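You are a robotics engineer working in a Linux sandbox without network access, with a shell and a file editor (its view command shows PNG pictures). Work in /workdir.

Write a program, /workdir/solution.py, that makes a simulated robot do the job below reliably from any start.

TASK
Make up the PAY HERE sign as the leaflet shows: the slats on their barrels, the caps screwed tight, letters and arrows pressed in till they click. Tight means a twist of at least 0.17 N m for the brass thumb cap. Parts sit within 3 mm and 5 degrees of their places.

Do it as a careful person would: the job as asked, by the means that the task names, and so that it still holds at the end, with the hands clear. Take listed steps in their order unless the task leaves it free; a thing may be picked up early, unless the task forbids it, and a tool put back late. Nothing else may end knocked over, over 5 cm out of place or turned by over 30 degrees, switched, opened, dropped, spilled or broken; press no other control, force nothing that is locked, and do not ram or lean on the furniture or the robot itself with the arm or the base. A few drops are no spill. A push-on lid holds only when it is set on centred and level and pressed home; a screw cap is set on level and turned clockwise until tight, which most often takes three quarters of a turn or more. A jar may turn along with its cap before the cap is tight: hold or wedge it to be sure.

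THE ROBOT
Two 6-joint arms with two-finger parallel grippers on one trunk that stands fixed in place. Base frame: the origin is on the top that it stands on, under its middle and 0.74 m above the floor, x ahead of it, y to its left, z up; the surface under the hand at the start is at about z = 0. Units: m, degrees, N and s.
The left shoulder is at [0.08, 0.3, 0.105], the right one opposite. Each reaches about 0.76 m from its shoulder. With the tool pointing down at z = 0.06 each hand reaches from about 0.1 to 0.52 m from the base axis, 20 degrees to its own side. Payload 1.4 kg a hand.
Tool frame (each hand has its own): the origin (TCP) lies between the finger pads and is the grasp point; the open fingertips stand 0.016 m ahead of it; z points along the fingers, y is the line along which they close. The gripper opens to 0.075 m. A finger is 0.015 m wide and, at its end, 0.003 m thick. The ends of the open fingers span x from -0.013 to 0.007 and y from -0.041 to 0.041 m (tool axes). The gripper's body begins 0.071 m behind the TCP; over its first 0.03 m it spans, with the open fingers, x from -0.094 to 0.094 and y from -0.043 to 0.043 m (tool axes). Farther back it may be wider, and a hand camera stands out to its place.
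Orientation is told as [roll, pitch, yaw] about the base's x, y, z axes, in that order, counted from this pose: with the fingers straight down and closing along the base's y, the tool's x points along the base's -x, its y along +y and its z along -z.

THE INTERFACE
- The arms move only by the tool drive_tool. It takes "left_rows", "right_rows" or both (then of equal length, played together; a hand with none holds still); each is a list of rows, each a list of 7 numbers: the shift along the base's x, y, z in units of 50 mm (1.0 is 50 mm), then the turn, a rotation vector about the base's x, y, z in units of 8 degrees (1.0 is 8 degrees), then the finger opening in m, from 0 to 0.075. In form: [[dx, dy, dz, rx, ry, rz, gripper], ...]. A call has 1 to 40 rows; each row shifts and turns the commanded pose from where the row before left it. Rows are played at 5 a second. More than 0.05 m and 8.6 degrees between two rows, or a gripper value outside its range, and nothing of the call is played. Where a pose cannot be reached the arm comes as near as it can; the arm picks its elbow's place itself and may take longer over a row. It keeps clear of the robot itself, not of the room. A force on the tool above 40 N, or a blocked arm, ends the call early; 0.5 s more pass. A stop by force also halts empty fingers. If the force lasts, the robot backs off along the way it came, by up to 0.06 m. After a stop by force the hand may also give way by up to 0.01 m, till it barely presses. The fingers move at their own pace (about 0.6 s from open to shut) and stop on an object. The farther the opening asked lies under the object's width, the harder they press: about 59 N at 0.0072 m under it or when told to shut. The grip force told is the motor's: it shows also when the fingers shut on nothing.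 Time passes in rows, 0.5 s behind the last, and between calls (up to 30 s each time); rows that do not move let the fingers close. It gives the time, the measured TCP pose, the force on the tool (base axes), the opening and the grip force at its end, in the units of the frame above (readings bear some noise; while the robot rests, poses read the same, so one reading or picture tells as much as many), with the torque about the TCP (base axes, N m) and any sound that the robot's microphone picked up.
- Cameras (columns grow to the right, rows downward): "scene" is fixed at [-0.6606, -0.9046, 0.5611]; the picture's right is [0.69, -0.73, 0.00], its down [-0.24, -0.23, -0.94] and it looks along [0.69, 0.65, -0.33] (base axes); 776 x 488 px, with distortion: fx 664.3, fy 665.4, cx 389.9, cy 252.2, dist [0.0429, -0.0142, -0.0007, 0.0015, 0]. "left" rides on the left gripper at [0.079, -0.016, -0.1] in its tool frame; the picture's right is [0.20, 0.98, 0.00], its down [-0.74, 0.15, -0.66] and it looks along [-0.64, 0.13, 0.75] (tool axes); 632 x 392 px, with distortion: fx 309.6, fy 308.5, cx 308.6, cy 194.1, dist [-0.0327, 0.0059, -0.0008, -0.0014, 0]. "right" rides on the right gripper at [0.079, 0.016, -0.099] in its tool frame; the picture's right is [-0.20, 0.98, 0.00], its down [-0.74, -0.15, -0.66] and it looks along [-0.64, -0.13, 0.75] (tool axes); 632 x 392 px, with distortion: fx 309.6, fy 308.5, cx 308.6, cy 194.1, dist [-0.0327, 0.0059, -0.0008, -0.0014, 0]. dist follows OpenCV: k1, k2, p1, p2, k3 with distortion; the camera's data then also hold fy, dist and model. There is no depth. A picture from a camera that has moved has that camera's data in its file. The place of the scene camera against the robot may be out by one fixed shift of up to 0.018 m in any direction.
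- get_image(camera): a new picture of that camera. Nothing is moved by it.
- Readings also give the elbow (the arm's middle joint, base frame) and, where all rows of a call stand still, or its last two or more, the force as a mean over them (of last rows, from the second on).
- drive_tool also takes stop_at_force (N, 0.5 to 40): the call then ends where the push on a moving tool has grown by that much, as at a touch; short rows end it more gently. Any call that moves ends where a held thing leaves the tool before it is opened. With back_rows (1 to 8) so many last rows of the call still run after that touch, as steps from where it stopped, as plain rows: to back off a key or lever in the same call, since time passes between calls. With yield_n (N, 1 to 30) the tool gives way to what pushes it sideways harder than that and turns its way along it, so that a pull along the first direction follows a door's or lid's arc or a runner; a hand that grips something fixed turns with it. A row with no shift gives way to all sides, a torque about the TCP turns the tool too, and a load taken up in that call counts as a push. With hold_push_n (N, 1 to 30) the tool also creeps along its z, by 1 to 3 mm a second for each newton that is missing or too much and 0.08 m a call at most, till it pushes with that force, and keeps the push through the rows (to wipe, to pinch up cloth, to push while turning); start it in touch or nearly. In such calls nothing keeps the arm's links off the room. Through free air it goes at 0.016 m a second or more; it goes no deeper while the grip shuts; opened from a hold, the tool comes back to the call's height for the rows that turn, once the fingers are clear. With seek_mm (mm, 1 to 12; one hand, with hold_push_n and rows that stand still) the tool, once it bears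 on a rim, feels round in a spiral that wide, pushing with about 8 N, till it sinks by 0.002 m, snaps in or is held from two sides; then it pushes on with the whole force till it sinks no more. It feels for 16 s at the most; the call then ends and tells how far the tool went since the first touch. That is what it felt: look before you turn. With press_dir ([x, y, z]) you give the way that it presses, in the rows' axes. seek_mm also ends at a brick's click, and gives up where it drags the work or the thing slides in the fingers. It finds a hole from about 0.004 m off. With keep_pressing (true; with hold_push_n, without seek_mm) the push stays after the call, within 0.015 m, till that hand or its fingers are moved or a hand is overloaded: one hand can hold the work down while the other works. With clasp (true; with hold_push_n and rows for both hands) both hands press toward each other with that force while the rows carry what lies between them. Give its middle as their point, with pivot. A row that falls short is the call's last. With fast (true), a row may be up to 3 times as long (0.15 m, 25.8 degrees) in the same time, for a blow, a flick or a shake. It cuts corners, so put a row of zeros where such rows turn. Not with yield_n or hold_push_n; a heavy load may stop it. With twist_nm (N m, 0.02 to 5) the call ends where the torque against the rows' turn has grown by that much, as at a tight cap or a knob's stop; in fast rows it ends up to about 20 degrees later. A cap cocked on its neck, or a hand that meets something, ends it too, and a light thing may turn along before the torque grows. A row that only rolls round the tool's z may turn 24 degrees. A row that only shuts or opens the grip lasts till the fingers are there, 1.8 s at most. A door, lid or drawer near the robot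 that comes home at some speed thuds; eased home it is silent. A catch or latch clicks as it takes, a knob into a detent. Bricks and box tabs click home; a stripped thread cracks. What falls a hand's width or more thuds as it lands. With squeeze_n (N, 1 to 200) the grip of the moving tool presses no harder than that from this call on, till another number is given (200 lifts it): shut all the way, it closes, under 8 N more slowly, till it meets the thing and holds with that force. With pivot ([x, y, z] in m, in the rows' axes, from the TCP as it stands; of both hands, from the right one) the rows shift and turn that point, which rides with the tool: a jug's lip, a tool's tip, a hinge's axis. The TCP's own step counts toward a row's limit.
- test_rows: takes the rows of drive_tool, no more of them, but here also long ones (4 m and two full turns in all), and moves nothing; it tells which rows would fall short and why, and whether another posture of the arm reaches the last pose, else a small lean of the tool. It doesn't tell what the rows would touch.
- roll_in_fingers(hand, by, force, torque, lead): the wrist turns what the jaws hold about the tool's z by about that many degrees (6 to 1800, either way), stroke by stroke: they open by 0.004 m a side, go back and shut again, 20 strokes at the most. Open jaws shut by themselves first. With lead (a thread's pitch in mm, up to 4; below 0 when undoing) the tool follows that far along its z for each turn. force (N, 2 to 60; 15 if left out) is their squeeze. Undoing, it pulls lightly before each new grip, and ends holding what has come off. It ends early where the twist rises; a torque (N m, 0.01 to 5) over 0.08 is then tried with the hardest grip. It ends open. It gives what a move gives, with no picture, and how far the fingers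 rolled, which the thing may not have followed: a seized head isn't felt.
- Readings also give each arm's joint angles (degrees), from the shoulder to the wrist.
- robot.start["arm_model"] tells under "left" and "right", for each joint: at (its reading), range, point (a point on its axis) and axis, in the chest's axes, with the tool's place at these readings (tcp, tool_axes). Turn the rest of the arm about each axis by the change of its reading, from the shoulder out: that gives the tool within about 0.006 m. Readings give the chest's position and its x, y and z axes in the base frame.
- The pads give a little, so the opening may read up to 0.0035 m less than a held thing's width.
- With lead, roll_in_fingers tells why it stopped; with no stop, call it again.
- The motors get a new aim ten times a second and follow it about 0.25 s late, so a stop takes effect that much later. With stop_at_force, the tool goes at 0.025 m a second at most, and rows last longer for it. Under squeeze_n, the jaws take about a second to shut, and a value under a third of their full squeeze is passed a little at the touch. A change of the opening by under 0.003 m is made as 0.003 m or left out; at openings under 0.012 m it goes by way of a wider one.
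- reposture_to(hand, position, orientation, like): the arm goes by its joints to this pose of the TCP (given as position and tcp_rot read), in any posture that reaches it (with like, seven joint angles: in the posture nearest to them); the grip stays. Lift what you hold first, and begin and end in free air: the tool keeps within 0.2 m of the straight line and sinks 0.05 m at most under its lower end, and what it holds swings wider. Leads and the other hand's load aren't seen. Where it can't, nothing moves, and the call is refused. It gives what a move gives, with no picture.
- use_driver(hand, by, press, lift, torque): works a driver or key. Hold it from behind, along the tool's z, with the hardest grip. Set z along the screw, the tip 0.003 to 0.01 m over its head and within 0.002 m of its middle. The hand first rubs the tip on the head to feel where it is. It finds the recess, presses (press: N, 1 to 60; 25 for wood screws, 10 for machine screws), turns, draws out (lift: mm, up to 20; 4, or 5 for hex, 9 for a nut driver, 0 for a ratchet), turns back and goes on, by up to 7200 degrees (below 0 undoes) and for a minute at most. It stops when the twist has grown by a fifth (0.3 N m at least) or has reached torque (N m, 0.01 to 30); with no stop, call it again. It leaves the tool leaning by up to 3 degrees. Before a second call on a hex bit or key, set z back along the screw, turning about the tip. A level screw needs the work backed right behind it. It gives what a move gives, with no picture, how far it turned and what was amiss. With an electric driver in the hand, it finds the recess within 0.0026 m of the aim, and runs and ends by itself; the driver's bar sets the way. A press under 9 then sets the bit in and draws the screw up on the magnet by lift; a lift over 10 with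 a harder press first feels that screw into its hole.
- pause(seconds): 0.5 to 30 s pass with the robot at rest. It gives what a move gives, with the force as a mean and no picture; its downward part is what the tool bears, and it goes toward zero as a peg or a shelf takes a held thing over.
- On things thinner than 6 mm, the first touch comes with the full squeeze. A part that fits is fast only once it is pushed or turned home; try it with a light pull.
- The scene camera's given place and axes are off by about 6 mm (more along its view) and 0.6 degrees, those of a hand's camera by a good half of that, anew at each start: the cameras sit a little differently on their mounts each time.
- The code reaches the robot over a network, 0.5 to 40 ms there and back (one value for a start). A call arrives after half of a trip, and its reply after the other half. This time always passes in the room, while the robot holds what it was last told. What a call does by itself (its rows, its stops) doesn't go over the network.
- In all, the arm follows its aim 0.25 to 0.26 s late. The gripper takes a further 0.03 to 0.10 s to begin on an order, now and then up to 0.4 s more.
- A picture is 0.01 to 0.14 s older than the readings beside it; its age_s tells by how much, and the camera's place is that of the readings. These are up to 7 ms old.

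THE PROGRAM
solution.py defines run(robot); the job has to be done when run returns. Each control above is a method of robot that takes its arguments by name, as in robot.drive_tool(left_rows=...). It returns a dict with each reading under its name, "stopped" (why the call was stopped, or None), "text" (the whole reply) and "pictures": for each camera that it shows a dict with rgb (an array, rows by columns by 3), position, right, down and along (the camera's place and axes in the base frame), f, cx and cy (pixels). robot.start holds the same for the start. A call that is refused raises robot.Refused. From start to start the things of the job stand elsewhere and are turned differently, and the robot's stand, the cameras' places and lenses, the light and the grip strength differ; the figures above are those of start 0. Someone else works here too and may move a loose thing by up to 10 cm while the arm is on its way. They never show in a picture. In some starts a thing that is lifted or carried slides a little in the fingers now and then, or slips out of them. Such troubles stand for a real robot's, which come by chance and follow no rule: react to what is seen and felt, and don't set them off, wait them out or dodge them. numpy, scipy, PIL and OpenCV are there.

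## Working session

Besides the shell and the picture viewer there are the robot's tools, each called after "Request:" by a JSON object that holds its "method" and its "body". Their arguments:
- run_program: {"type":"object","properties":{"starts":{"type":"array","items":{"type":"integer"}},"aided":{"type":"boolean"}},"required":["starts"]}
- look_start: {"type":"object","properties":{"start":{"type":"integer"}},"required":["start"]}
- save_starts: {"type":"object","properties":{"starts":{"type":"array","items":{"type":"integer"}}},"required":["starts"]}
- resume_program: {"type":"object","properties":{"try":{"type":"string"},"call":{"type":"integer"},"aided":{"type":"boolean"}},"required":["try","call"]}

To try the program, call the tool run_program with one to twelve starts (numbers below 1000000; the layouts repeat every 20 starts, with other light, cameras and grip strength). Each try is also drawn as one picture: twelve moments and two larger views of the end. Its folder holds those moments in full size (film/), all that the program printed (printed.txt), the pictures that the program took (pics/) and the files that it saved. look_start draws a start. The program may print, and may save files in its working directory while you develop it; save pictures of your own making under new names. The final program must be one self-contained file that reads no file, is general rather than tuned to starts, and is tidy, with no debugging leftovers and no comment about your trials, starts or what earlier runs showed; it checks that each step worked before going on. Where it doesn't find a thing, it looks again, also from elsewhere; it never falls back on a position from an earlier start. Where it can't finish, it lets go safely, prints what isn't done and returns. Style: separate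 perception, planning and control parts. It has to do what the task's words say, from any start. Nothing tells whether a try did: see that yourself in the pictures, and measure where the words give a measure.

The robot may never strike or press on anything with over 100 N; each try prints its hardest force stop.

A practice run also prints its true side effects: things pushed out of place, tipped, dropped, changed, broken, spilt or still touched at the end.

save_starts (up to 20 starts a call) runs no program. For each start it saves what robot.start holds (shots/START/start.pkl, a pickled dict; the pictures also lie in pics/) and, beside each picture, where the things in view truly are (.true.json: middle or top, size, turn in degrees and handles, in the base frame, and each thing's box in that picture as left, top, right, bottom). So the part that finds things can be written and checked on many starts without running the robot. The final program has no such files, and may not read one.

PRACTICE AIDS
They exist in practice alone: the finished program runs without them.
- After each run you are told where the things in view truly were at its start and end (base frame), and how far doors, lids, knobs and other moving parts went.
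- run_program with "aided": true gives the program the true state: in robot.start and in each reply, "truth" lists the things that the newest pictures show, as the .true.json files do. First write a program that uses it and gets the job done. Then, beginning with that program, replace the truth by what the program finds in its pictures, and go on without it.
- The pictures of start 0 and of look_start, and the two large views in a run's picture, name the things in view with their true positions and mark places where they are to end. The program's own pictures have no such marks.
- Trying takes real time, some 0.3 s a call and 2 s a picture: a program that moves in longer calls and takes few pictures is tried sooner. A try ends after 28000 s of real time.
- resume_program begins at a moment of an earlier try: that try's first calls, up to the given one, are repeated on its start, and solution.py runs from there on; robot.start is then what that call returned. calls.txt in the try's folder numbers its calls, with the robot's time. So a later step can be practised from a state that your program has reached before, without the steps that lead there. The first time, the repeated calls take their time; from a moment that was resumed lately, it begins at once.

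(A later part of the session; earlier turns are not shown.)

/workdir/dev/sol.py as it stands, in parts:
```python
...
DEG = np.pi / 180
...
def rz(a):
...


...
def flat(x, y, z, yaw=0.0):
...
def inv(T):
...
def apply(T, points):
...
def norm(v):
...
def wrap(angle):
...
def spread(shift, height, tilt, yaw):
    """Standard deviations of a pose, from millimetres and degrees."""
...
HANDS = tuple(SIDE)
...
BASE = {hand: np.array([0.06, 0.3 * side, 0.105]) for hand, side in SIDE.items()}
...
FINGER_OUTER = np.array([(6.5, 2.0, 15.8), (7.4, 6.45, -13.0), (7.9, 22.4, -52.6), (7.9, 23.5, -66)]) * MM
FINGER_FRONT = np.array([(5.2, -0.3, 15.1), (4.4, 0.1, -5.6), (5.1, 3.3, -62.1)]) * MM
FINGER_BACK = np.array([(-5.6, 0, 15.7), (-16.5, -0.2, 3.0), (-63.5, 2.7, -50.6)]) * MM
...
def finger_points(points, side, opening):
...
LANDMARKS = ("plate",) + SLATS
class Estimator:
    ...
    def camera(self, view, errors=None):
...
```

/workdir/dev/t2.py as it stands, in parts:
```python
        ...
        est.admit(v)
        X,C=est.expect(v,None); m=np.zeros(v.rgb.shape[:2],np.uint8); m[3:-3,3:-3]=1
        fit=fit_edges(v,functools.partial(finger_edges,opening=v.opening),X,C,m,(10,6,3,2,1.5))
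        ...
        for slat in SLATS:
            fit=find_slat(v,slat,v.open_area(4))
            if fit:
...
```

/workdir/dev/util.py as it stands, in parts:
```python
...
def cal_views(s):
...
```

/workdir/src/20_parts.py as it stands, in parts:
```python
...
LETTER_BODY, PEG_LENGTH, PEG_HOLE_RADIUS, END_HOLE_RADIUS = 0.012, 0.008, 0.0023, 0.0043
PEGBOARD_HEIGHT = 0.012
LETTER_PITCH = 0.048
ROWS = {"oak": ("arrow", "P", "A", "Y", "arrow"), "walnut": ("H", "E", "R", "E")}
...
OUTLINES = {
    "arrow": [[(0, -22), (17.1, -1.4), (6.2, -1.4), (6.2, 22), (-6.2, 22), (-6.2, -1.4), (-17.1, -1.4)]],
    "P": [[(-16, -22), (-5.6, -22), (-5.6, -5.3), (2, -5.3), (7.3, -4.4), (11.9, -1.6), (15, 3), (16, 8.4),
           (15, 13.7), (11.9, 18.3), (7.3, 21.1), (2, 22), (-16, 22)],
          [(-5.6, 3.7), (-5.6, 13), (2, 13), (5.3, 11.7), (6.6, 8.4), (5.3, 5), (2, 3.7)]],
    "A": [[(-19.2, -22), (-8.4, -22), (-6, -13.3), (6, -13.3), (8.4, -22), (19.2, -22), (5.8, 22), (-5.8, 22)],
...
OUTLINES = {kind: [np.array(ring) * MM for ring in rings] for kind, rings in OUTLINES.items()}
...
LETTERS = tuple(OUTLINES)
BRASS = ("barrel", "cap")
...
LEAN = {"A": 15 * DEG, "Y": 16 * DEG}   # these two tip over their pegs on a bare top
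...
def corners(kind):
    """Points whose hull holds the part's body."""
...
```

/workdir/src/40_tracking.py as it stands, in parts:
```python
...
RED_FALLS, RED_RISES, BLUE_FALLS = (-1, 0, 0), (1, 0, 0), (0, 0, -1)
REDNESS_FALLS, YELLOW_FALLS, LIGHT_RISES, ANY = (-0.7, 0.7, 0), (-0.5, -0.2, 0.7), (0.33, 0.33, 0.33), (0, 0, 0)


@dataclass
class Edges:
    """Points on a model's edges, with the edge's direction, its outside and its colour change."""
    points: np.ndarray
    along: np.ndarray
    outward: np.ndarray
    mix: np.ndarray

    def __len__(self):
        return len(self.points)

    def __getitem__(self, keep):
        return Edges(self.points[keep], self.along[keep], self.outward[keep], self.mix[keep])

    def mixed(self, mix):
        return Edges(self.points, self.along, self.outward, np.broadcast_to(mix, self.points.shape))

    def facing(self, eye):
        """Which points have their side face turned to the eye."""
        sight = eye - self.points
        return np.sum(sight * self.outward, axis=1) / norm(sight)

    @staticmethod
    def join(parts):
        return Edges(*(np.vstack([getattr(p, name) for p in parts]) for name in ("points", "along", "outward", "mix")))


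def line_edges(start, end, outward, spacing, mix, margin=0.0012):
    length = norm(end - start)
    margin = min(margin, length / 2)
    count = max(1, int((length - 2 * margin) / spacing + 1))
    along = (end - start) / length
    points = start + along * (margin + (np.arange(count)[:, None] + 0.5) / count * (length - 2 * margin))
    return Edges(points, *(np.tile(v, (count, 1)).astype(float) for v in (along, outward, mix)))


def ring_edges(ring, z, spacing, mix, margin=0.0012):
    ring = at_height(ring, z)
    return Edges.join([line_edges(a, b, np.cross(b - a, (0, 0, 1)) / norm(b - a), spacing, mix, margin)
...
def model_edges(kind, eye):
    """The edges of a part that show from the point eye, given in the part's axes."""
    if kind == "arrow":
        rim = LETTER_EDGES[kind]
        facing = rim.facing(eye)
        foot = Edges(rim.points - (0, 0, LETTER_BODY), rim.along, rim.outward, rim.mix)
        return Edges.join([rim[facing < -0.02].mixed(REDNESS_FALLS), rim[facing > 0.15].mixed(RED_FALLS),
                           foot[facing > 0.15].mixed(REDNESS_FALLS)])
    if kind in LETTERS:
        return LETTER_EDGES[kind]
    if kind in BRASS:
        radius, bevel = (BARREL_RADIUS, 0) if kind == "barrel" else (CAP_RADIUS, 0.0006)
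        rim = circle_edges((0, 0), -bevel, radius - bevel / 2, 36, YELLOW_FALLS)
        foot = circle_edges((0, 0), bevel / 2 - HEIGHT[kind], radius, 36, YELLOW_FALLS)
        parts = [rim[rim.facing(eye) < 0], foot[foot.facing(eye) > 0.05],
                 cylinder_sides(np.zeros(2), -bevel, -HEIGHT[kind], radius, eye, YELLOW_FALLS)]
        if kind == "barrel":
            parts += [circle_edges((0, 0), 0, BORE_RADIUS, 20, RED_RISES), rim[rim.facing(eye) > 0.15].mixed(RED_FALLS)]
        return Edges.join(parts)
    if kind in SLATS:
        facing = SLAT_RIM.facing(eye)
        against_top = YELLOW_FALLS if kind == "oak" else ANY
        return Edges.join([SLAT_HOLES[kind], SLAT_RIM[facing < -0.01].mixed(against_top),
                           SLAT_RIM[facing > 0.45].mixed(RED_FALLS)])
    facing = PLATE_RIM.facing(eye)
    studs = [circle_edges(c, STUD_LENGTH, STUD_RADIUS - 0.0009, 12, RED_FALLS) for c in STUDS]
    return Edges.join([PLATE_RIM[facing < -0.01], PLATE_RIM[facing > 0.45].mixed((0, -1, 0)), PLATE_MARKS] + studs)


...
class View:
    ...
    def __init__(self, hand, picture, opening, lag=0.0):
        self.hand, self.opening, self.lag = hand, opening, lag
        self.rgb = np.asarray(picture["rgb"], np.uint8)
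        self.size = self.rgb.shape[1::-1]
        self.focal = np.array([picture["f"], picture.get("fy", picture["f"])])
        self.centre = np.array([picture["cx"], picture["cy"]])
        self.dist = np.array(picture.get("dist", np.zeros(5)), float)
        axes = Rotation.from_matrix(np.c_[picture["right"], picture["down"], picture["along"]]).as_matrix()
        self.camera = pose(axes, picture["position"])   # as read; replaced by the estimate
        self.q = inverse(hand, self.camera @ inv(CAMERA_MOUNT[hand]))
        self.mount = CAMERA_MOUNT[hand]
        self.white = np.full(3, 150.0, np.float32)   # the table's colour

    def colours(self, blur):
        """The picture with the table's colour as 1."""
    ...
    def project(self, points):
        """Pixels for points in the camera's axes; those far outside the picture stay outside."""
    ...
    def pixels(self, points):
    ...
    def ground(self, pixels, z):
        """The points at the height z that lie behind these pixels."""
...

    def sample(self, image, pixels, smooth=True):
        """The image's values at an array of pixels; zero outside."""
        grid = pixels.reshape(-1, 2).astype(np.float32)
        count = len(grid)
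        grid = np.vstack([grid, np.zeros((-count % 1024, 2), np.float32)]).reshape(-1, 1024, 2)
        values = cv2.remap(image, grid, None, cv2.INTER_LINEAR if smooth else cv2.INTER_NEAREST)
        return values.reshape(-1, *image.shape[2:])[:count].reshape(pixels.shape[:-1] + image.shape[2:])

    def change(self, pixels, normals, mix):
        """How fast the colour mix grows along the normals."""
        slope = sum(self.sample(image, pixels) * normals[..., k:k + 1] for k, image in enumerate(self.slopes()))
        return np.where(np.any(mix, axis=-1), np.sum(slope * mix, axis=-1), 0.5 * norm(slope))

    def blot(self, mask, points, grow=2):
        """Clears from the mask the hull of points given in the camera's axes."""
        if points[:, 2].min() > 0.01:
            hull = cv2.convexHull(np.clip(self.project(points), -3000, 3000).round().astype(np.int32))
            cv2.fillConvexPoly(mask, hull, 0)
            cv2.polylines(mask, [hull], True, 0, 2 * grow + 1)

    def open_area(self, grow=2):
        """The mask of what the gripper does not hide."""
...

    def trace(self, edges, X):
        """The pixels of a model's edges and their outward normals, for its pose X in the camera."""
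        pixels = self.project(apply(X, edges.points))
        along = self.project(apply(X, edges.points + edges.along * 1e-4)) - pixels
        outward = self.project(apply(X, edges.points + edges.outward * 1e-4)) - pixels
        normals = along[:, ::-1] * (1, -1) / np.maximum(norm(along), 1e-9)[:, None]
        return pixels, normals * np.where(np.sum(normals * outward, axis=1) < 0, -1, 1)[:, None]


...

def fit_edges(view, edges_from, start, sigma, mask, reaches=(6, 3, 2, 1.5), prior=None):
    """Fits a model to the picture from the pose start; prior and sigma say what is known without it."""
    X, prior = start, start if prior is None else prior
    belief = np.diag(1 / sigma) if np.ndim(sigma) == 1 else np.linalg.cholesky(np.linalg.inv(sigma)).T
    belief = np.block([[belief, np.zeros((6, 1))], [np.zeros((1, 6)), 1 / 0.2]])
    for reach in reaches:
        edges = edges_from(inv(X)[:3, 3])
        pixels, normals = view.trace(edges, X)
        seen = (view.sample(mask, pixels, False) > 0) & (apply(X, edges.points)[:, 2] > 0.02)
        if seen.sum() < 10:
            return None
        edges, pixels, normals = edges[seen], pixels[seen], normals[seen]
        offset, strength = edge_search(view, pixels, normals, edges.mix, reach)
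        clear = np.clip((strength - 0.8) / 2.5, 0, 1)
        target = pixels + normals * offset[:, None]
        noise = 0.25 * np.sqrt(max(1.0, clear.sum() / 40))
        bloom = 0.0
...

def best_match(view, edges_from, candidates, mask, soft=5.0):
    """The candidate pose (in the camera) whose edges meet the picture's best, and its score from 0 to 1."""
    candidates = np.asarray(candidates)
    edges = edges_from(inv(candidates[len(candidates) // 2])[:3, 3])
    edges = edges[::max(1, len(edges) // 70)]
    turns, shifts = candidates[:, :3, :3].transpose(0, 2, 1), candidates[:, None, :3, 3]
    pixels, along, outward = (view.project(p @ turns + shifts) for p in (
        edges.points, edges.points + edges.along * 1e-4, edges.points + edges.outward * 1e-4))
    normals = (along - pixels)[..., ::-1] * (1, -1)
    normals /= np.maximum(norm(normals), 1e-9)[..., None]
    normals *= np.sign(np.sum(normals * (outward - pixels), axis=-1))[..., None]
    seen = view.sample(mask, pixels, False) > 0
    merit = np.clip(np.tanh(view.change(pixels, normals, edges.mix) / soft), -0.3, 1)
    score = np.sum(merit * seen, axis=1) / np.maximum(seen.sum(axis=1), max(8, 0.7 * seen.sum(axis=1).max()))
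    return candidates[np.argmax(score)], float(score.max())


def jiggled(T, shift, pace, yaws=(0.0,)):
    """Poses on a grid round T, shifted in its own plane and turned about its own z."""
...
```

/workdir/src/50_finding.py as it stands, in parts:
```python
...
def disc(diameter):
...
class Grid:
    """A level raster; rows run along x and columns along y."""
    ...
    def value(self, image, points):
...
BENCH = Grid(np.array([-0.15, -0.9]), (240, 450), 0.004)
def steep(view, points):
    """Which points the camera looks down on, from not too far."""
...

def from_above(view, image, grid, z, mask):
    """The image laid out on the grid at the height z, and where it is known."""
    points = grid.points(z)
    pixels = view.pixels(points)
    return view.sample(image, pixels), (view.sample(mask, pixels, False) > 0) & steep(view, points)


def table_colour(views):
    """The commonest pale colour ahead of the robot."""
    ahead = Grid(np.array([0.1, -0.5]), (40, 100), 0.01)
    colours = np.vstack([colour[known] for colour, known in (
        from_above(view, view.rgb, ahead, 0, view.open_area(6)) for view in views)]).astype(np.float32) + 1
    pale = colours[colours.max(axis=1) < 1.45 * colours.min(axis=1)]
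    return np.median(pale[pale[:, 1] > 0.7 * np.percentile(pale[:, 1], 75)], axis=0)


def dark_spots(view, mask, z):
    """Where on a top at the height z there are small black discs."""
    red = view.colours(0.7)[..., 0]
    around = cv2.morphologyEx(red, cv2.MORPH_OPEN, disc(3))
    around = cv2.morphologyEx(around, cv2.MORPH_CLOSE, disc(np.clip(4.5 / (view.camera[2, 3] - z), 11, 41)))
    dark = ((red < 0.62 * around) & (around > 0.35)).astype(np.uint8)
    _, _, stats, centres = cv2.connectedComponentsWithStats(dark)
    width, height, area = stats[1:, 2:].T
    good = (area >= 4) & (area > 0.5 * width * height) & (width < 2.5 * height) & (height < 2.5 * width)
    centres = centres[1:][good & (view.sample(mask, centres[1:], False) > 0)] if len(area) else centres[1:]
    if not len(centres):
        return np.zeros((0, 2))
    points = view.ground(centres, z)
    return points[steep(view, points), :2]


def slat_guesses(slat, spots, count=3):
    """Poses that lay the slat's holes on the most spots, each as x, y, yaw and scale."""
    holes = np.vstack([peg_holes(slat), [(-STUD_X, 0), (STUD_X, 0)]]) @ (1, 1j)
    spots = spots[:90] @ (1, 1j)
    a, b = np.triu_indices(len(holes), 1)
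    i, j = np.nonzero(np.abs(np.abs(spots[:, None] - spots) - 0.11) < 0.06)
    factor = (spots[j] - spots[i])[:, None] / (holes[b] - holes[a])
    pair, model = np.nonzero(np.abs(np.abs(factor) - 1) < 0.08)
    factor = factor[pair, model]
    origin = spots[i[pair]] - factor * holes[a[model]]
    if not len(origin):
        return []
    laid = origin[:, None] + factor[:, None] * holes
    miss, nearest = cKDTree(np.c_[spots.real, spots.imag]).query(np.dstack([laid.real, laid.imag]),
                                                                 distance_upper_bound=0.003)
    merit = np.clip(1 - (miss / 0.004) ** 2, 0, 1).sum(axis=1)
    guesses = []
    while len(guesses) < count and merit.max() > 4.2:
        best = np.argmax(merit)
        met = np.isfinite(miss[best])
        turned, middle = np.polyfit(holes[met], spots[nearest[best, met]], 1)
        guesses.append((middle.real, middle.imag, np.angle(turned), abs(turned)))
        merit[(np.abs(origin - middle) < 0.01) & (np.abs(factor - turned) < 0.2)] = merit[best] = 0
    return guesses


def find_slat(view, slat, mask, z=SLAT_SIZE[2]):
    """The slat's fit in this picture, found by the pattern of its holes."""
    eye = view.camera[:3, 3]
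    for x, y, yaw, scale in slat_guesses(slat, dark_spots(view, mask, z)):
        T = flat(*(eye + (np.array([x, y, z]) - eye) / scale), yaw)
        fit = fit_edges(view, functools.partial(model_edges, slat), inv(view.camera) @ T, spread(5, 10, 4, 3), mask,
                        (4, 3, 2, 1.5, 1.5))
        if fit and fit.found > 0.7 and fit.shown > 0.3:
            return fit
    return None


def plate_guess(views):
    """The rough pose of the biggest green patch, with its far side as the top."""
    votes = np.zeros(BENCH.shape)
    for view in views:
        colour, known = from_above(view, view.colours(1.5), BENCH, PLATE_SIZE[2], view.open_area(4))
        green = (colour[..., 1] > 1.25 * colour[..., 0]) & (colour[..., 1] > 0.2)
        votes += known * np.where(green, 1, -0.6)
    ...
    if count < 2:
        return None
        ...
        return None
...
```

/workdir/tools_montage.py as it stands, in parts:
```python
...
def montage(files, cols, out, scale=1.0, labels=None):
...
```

View /workdir/tmp/a.png

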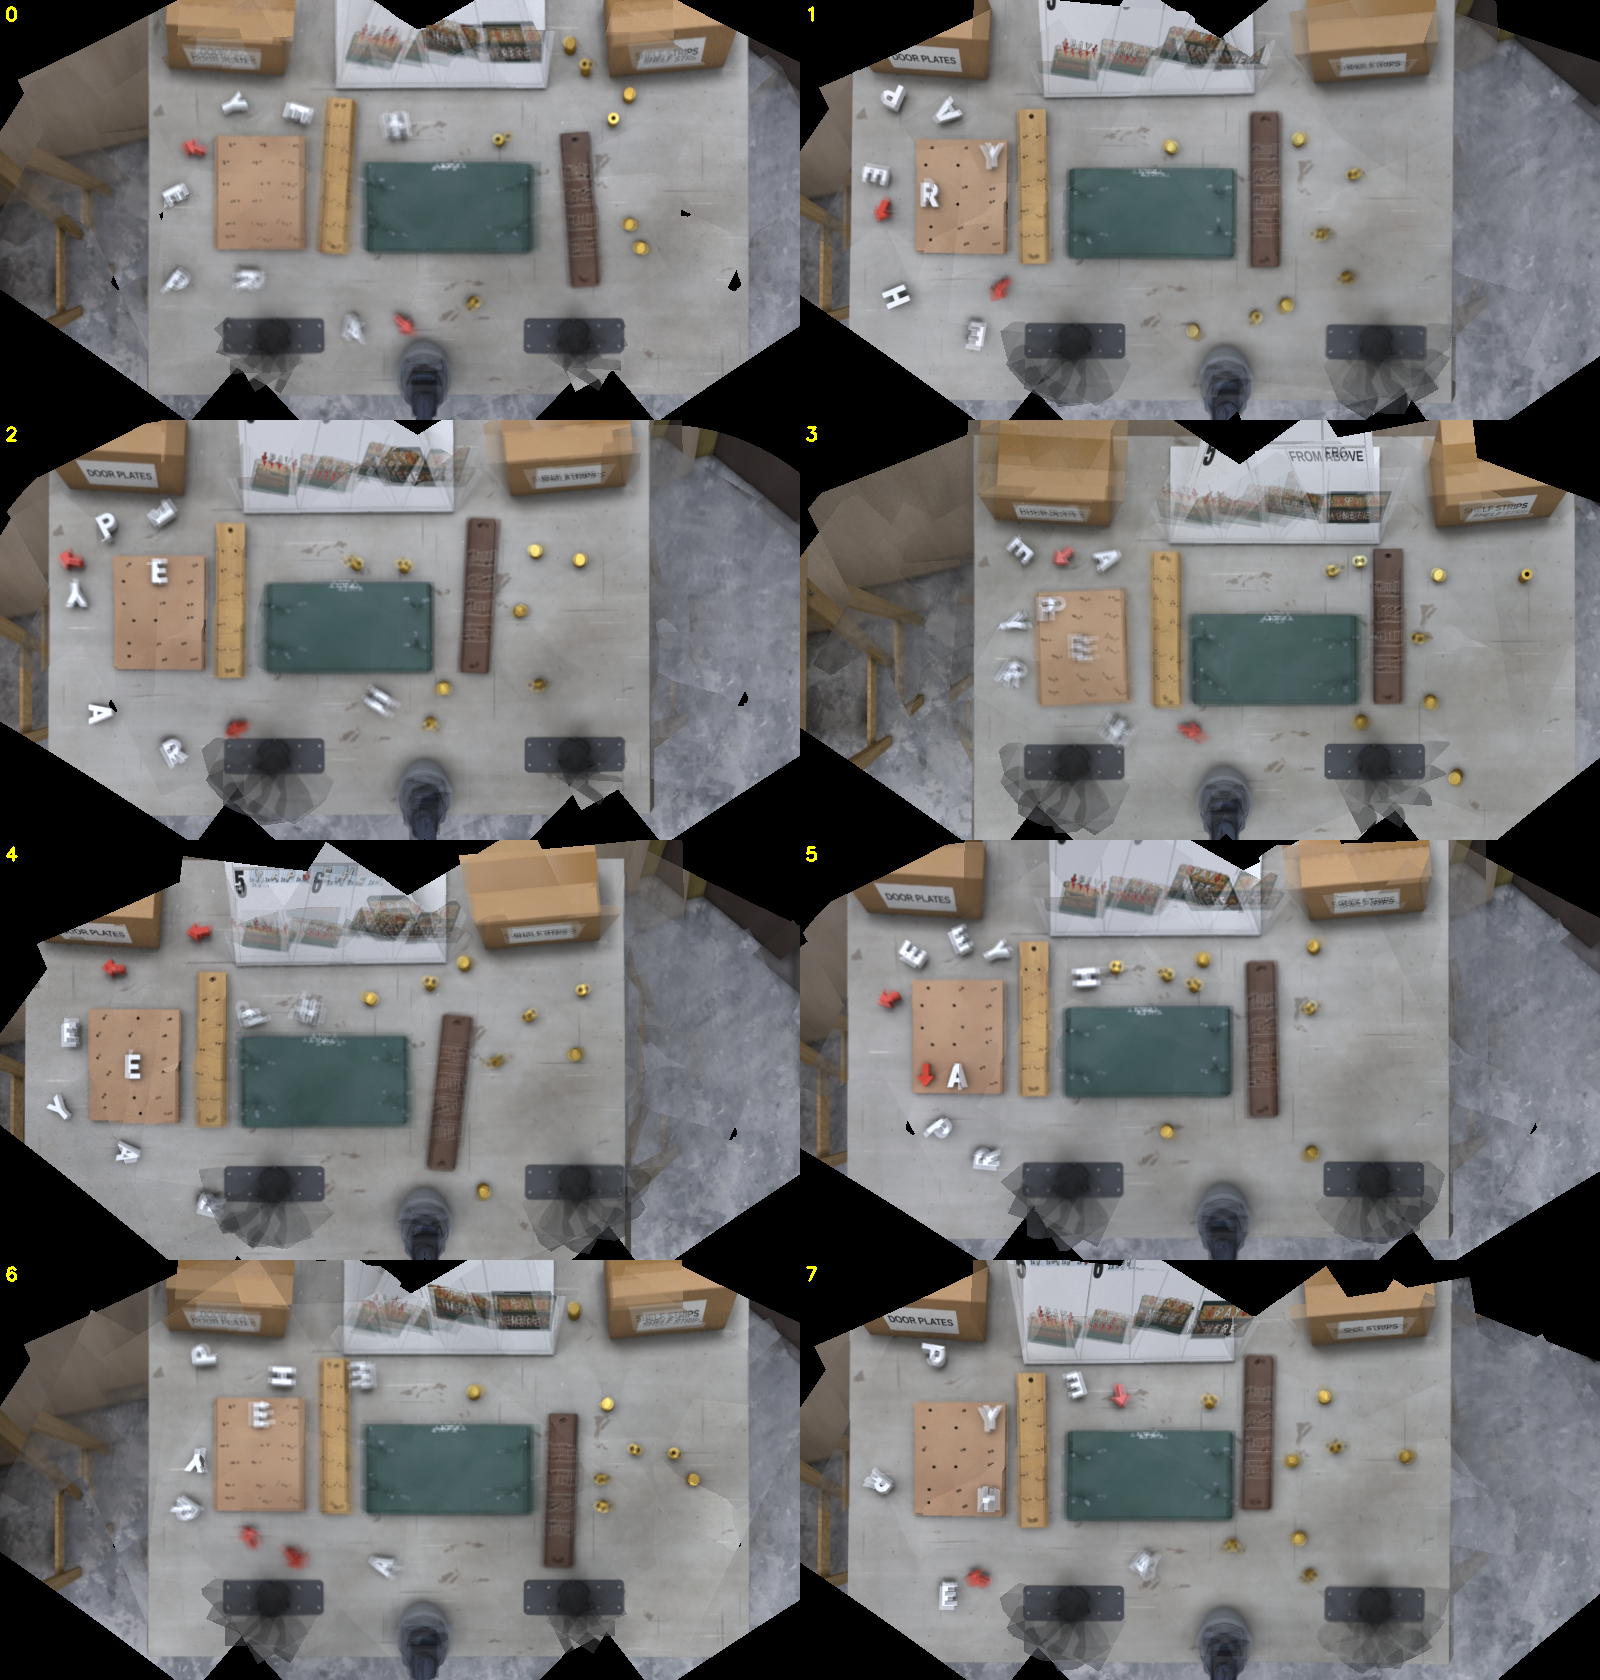

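```bash
cd /workdir; python3 - <<'E'
s=open('src/40_tracking.py').read()
a=s.index("    def sample(self, image"); b=s.index("    def change(")
s=s[:a]+'''    @staticmethod
    def sample(image, pixels, method=cv2.INTER_LINEAR, outside=0.0):
        """The image's values at an array of pixels."""
        grid = pixels.reshape(-1, 2).astype(np.float32)
        count = len(grid)
        grid = np.vstack([grid, np.zeros((1024 - count % 1024, 2), np.float32)]).reshape(-1, 1024, 2)
        values = cv2.remap(image, grid, None, method, borderValue=outside)
        return values.reshape(-1, *image.shape[2:])[:count].reshape(pixels.shape[:-1] + image.shape[2:])

    def shows(self, cover, inside):
        """Which of these points, given in the camera's axes, nothing hides."""
        height = inside @ self.camera[2, :3] + self.camera[2, 3]
        over = self.sample(cover, self.project(inside), cv2.INTER_NEAREST, HIDDEN)
        return (over < height + 0.002) & (inside[..., 2] > 0.02)

'''+s[b:]
a=s.index("    def blot("); b=s.index("    def trace(")
s=s[:a]+'''    def blot(self, cover, inside, height, grow):
        if inside[:, 2].min() > 0.01:
            hull = cv2.convexHull(np.clip(self.project(inside), -3000, 3000).round().astype(np.int32))
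            cv2.fillConvexPoly(cover, hull, height)
            cv2.polylines(cover, [hull], True, height, 2 * grow + 1)

    def cover(self, bodies=(), grow=3):
        """For each pixel, the height of what stands in front: the gripper or one of these clouds of points."""
        cover = np.full(self.rgb.shape[:2], HIDDEN, np.float32)
        cover[3:-3, 3:-3] = -1
        for body in sorted(bodies, key=lambda points: points[:, 2].max()):
            self.blot(cover, apply(inv(self.camera), body), float(body[:, 2].max()), grow)
        cover[:3] = cover[-3:] = cover[:, :3] = cover[:, -3:] = HIDDEN
        tip = np.vstack([FINGER_OUTER[:2], FINGER_FRONT[:2], FINGER_BACK[:2]])
        root = np.vstack([FINGER_OUTER[1:], FINGER_FRONT[1:], FINGER_BACK[1:]])
        half = max(0.048, self.opening / 2 + 0.026)
        rack = [(x, y, z) for x in (0.0, 0.009) for y in (-half, half) for z in (-0.060, -0.09)]
        for piece in [finger_points(piece, side, self.opening) for piece in (tip, root) for side in (-1, 1)] + [rack]:
            self.blot(cover, apply(inv(self.mount), piece), HIDDEN, grow)
        return cover

'''+s[b:]
s=s.replace("sigma, mask, reaches","sigma, cover, reaches").replace("seen = (view.sample(mask, pixels, False) > 0) & (apply(X, edges.points)[:, 2] > 0.02)","seen = view.shows(cover, apply(X, edges.points))")
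s=s.replace("candidates, mask, soft","candidates, cover, soft").replace("seen = view.sample(mask, pixels, False) > 0","seen = view.shows(cover, edges.points @ turns + shifts)")
s=s.replace('''(0.33, 0.33, 0.33), (0, 0, 0)
''','''(0.33, 0.33, 0.33), (0, 0, 0)
HIDDEN = 9.0
''')
s=s.replace("STUD_RADIUS - 0.0009, 12, RED_FALLS","STUD_RADIUS - 0.0009, 12, BLUE_FALLS")
s=s.replace("        self.size = self.rgb.shape[1::-1]\n","")
open('src/40_tracking.py','w').write(s)

s=open('src/50_finding.py').read()
a=s.index("def from_above("); b=s.index("def table_colour")
s=s[:a]+'''def from_above(view, image, grid, z, cover):
    """The image laid out on the grid at the height z, and where it is known."""
    points = grid.points(z)
    inside = apply(inv(view.camera), points)
    return view.sample(image, view.project(inside)), view.shows(cover, inside) & steep(view, points)


'''+s[b:]
s=s.replace("view.open_area(6)","view.cover(grow=6)").replace("view.open_area(4)","view.cover()")
a=s.index("    centres = centres[1:][good"); b=s.index("def slat_guesses")
s=s[:a]+'''    if not good.any():
        return np.zeros((0, 2))
    points = view.ground(centres[1:][good], z)
    return points[steep(view, points) & view.shows(cover, apply(inv(view.camera), points)), :2]


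'''+s[b:]
s=s.replace("mask, z","cover, z").replace("spread(5, 10, 4, 3), mask,","spread(5, 10, 4, 3), cover,")
s+='''def leaflet_pose(grey):
    """Where the leaflet stands, told by its foot: a long dark line between the table and the paler paper."""
    along = np.linspace(-0.5, 0.5, 40) * (LEAFLET_WIDTH - 0.02)
    ends = [(x, side * (LEAFLET_WIDTH / 2 + inward), -np.sign(inward) / 12) for x in (0.012, 0.02, 0.028)
            for side in (-1, 1) for inward in (-0.02, -0.012, 0.016, 0.024)]
    pattern = np.array([(x, y, weight / 40) for y in along for x, weight in ((-0.016, 0.6), (-0.004, -2), (0.012, 1.4))] + ends)
    middles = Grid(np.array([0.35, -0.4]), (90, 200), BENCH.pace).points(0)[..., :2].reshape(-1, 2)
    best = (0.15, None)
    for yaw in np.arange(-12, 12.1, 1) * DEG:
        score = BENCH.value(grey, middles[:, None] + pattern[:, :2] @ rz(yaw)[:2, :2].T) @ pattern[:, 2]
        if score.max() > best[0]:
            best = (score.max(), flat(*middles[np.argmax(score)], 0, yaw))
    return best[1]


def fixed_heights(views, flat_things):
    """The height map of what stands on the bench and is no part: boxes, leaflet, letter holder and the robot's feet."""
    total, seen, brown = np.zeros(BENCH.shape), np.zeros(BENCH.shape), np.ones(BENCH.shape, bool)
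    for view in views:
        colour, known = from_above(view, view.colours(1.0), BENCH, 0, view.cover(grow=6))
        total, seen = total + known * colour[..., 1], seen + known
        brown &= ~known | (colour[..., 0] > 1.3 * colour[..., 2])
    taken = np.any([BENCH.hull(points, 0.016) for points in flat_things], axis=0)
    brown = cv2.morphologyEx((brown & (seen > 0) & ~taken).astype(np.uint8), cv2.MORPH_CLOSE, disc(3))
    count, labels = cv2.connectedComponents(cv2.morphologyEx(brown, cv2.MORPH_OPEN, disc(9)))
    spots = np.vstack([dark_spots(view, view.cover(), PEGBOARD_HEIGHT) for view in views])
    holes = np.bincount(BENCH.value(labels, spots), minlength=count)
    cells = BENCH.points(0)
    heights = np.zeros(BENCH.shape)
    for label in range(1, count):
        patch = cells[labels == label]
        holder = holes[label] > 12 and 0.015 < len(patch) * BENCH.pace ** 2 < 0.06
        if holder or norm(patch[:, None, :2] - [BASE[hand][:2] for hand in HANDS]).min() < 0.7:
            outline = cv2.boxPoints(cv2.minAreaRect(patch[:, :2].astype(np.float32))) if holder else patch
            area = BENCH.hull(outline) if len(patch) * BENCH.pace ** 2 < 0.08 else labels == label
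            heights[area] = np.maximum(heights[area], PEGBOARD_HEIGHT if holder else BOX_HEIGHT)
    grey = np.where((seen > 0) & ~taken & (heights == 0), total / np.maximum(seen, 1), 1.0)
    leaflet = leaflet_pose(np.clip(grey, 0.55, 1.4))
    if leaflet is not None:
        behind, aside, _ = np.moveaxis(apply(inv(leaflet), cells), -1, 0)
        under = (behind > -0.004) & (np.abs(aside) < LEAFLET_WIDTH / 2 + 0.004)
        heights[under] = np.minimum(0.02 + behind[under] / np.tan(LEAFLET_LEAN), 0.35)
    for hand in HANDS:
        offset = cells - BASE[hand]
        heights[(np.abs(offset[..., 0]) < 0.04) & (np.abs(offset[..., 1]) < 0.105)] = 0.004
        heights[norm(offset[..., :2]) < 0.045] = 0.16
    heights[norm(cells[..., :2]) < 0.056] = 0.04
    heights[(cells[..., 0] < 0.035) & (np.abs(cells[..., 1]) < 0.04)] = 0.6
    return heights


def part_tint(colour, kind):
    """How much each pixel has the colour of this kind of part."""
    red, green, blue = np.moveaxis(colour, -1, 0) + 0.03
    if kind in BRASS:
        return (np.minimum(red, green) - blue) / (green + blue)
    return (red - green) / (red + green) if kind == "arrow" else blue / 2


def part_seeds(view, cover):
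    """Points where the picture has a small white, red or brass patch, each with the kinds it may be."""
    colour = view.colours(1.0)
    per_metre = view.focal[0] / max(view.camera[2, 3] - 0.02, 0.1)
    white = tuple(kind for kind in LETTERS if kind != "arrow")
    seeds = []
    for kinds, width, least, contrast in ((white, 0.022, 0.8, 0.085), (("arrow",), 0.045, 0.6, 0.1), (BRASS, 0.042, 0.6, 0.11)):
        tint = part_tint(colour, kinds[0])
        size = int(width * per_metre)
        patches = cv2.morphologyEx(tint, cv2.MORPH_TOPHAT, np.ones((size, size), np.uint8)) > contrast
        patches &= (cover < HIDDEN) & (tint > {white: 0.5, ("arrow",): 0.19, BRASS: 0.17}[kinds])
        patches = cv2.morphologyEx(patches.astype(np.uint8), cv2.MORPH_OPEN, disc(0.0035 * per_metre))
        _, _, stats, centres = cv2.connectedComponentsWithStats(patches)
        centres = centres[1:][stats[1:, cv2.CC_STAT_AREA] > least * 1e-4 * per_metre ** 2]
        points = view.ground(centres, 0.016) if len(centres) else []
        seeds += [(point, kinds) for point in points if steep(view, point)]
    return seeds


STENCIL, STENCIL_YAWS = Grid(np.full(2, -0.030), (41, 41), 0.0015), np.arange(0, 360, 7.5) * DEG


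@functools.lru_cache(maxsize=None)
def stencils(kind):
    """For each yaw, +1 inside the letter and -1 in a band around it."""
    fine = Grid(STENCIL.corner - 0.0005, (123, 123), 0.0005)
    result = []
    for yaw in STENCIL_YAWS:
        shape = np.zeros(fine.shape, np.uint8)
        cv2.fillPoly(shape, [fine.cells(ring @ rz(yaw)[:2, :2].T)[:, ::-1].astype(np.int32) for ring in OUTLINES[kind]], 1)
        signed = 2.0 * shape - cv2.dilate(shape, disc(17))
        result.append(cv2.resize(signed, STENCIL.shape, interpolation=cv2.INTER_AREA).ravel())
    return np.array(result, np.float32)


def letter_guesses(view, point, kinds, z, count=3):
    """The kinds, places and yaws whose stencils agree best with the picture round this point."""
    patch = Grid(point[:2] + STENCIL.corner - 10 * STENCIL.pace, (61, 61), STENCIL.pace)
    tint = view.sample(part_tint(view.colours(0.8), kinds[0]), view.pixels(patch.points(z)))
    windows = np.lib.stride_tricks.sliding_window_view(tint, STENCIL.shape).reshape(21 * 21, -1).T
    guesses = []
    for kind in kinds:
        signed = stencils(kind)
        weight = np.abs(signed) / np.abs(signed).sum(axis=1, keepdims=True)
        centred = np.sign(signed) - np.sum(weight * np.sign(signed), axis=1, keepdims=True)
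        variance = (weight @ windows ** 2 - (weight @ windows) ** 2 + 1e-4) * np.sum(weight * centred ** 2, axis=1)[:, None]
        agreement = (weight * centred) @ windows / np.sqrt(variance)
        for _ in range(2):
            turned, window = np.unravel_index(np.argmax(agreement), agreement.shape)
            middle = point[:2] + (np.array(divmod(window, 21)) - 10) * STENCIL.pace
            guesses.append((float(agreement.max()), kind, *middle, STENCIL_YAWS[turned]))
            agreement[np.abs(wrap(STENCIL_YAWS - STENCIL_YAWS[turned])) < 40 * DEG] = -1
    guesses.sort(reverse=True)
    return [guess[1:] for guess in guesses[:count] if guess[0] > max(0.5, guesses[0][0] - 0.12)]


def measure(view, kind, guess, cover, shift=0.003, turned=6 * DEG, sigma=None):
    """The pose and fit of a part that lies near the pose guess."""
    edges_from = functools.partial(model_edges, kind)
    expected = inv(view.camera) @ guess
    pace = max(1.3 * norm(expected[:3, 3]) / view.focal[0], shift / 10)
    yaws = (0,) if kind in BRASS else np.linspace(-turned, turned, 2 * int(turned / (3 * DEG)) + 1)
    start, _ = best_match(view, edges_from, inv(view.camera) @ jiggled(guess, shift, pace, yaws), cover)
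    if sigma is None:
        sigma = spread(5, 0.6, 3 if kind in LEAN else 0.7, 8)
    fit = fit_edges(view, edges_from, start, sigma, cover, (3, 2, 1.5))
    return (view.camera @ fit.X, fit) if fit else (guess, None)


def quality(fit):
    return fit.found * min(1.0, fit.shown / 0.85) - 0.3 * max(0.0, fit.scatter - 0.2) if fit else 0.0


'''
open('src/50_finding.py','w').write(s)
s=open('src/20_parts.py').read()
s=s.replace("PEGBOARD_HEIGHT = 0.012\n","PEGBOARD_HEIGHT, BOX_HEIGHT, LEAFLET_WIDTH, LEAFLET_LEAN = 0.012, 0.08, 0.42, 15 * DEG\n")
open('src/20_parts.py','w').write(s)
E
python3 build.py; cd dev; sed -i 's/v.open_area(4)/v.cover()/g; s/m=np.zeros(v.rgb.shape\[:2\],np.uint8); m\[3:-3,3:-3\]=1/m=np.full(v.rgb.shape[:2],-1,np.float32)/' t1.py t2.py
cat > t4.py <<'E'
from util import *
import time
ims=[]
for s in eval(sys.argv[1]):
    V,est=cal_views(s); t=time.time()
    H=fixed_heights([v for v in V if v.camera[2,3]>0.25],[apply(est.poses[k],corners(k)) for k in LANDMARKS]); print(time.time()-t,end=' ')
    acc=np.zeros(BENCH.shape+(3,)); W=np.zeros(BENCH.shape)+1e-9
    for v in V:
        c,k=from_above(v,v.colours(0.6),BENCH,0,v.cover()); w=k*(v.camera[2,3]>0.25); acc+=c*w[...,None]; W+=w
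    im=np.clip(acc/W[...,None]*150,0,255).astype(np.uint8)[...,::-1].copy()
    for lv,c in ((0.005,(0,255,0)),(0.015,(0,0,255)),(0.1,(255,0,0))):
        cs,_=cv2.findContours((H>lv).astype(np.uint8),cv2.RETR_LIST,cv2.CHAIN_APPROX_NONE); cv2.drawContours(im,cs,-1,c,1)
    ims.append(im[::-1,::-1])
montage(ims,3,'../tmp/a.png',labels=list(eval(sys.argv[1])),scale=1.3)
E
python3 t4.py "range(10)"
```

```text
2.0227084159851074 2.2447092533111572 1.9654107093811035 1.8799004554748535 1.8953907489776611 1.895829439163208 1.9254844188690186 1.9965705871582031 2.3946073055267334 2.1494290828704834 
```

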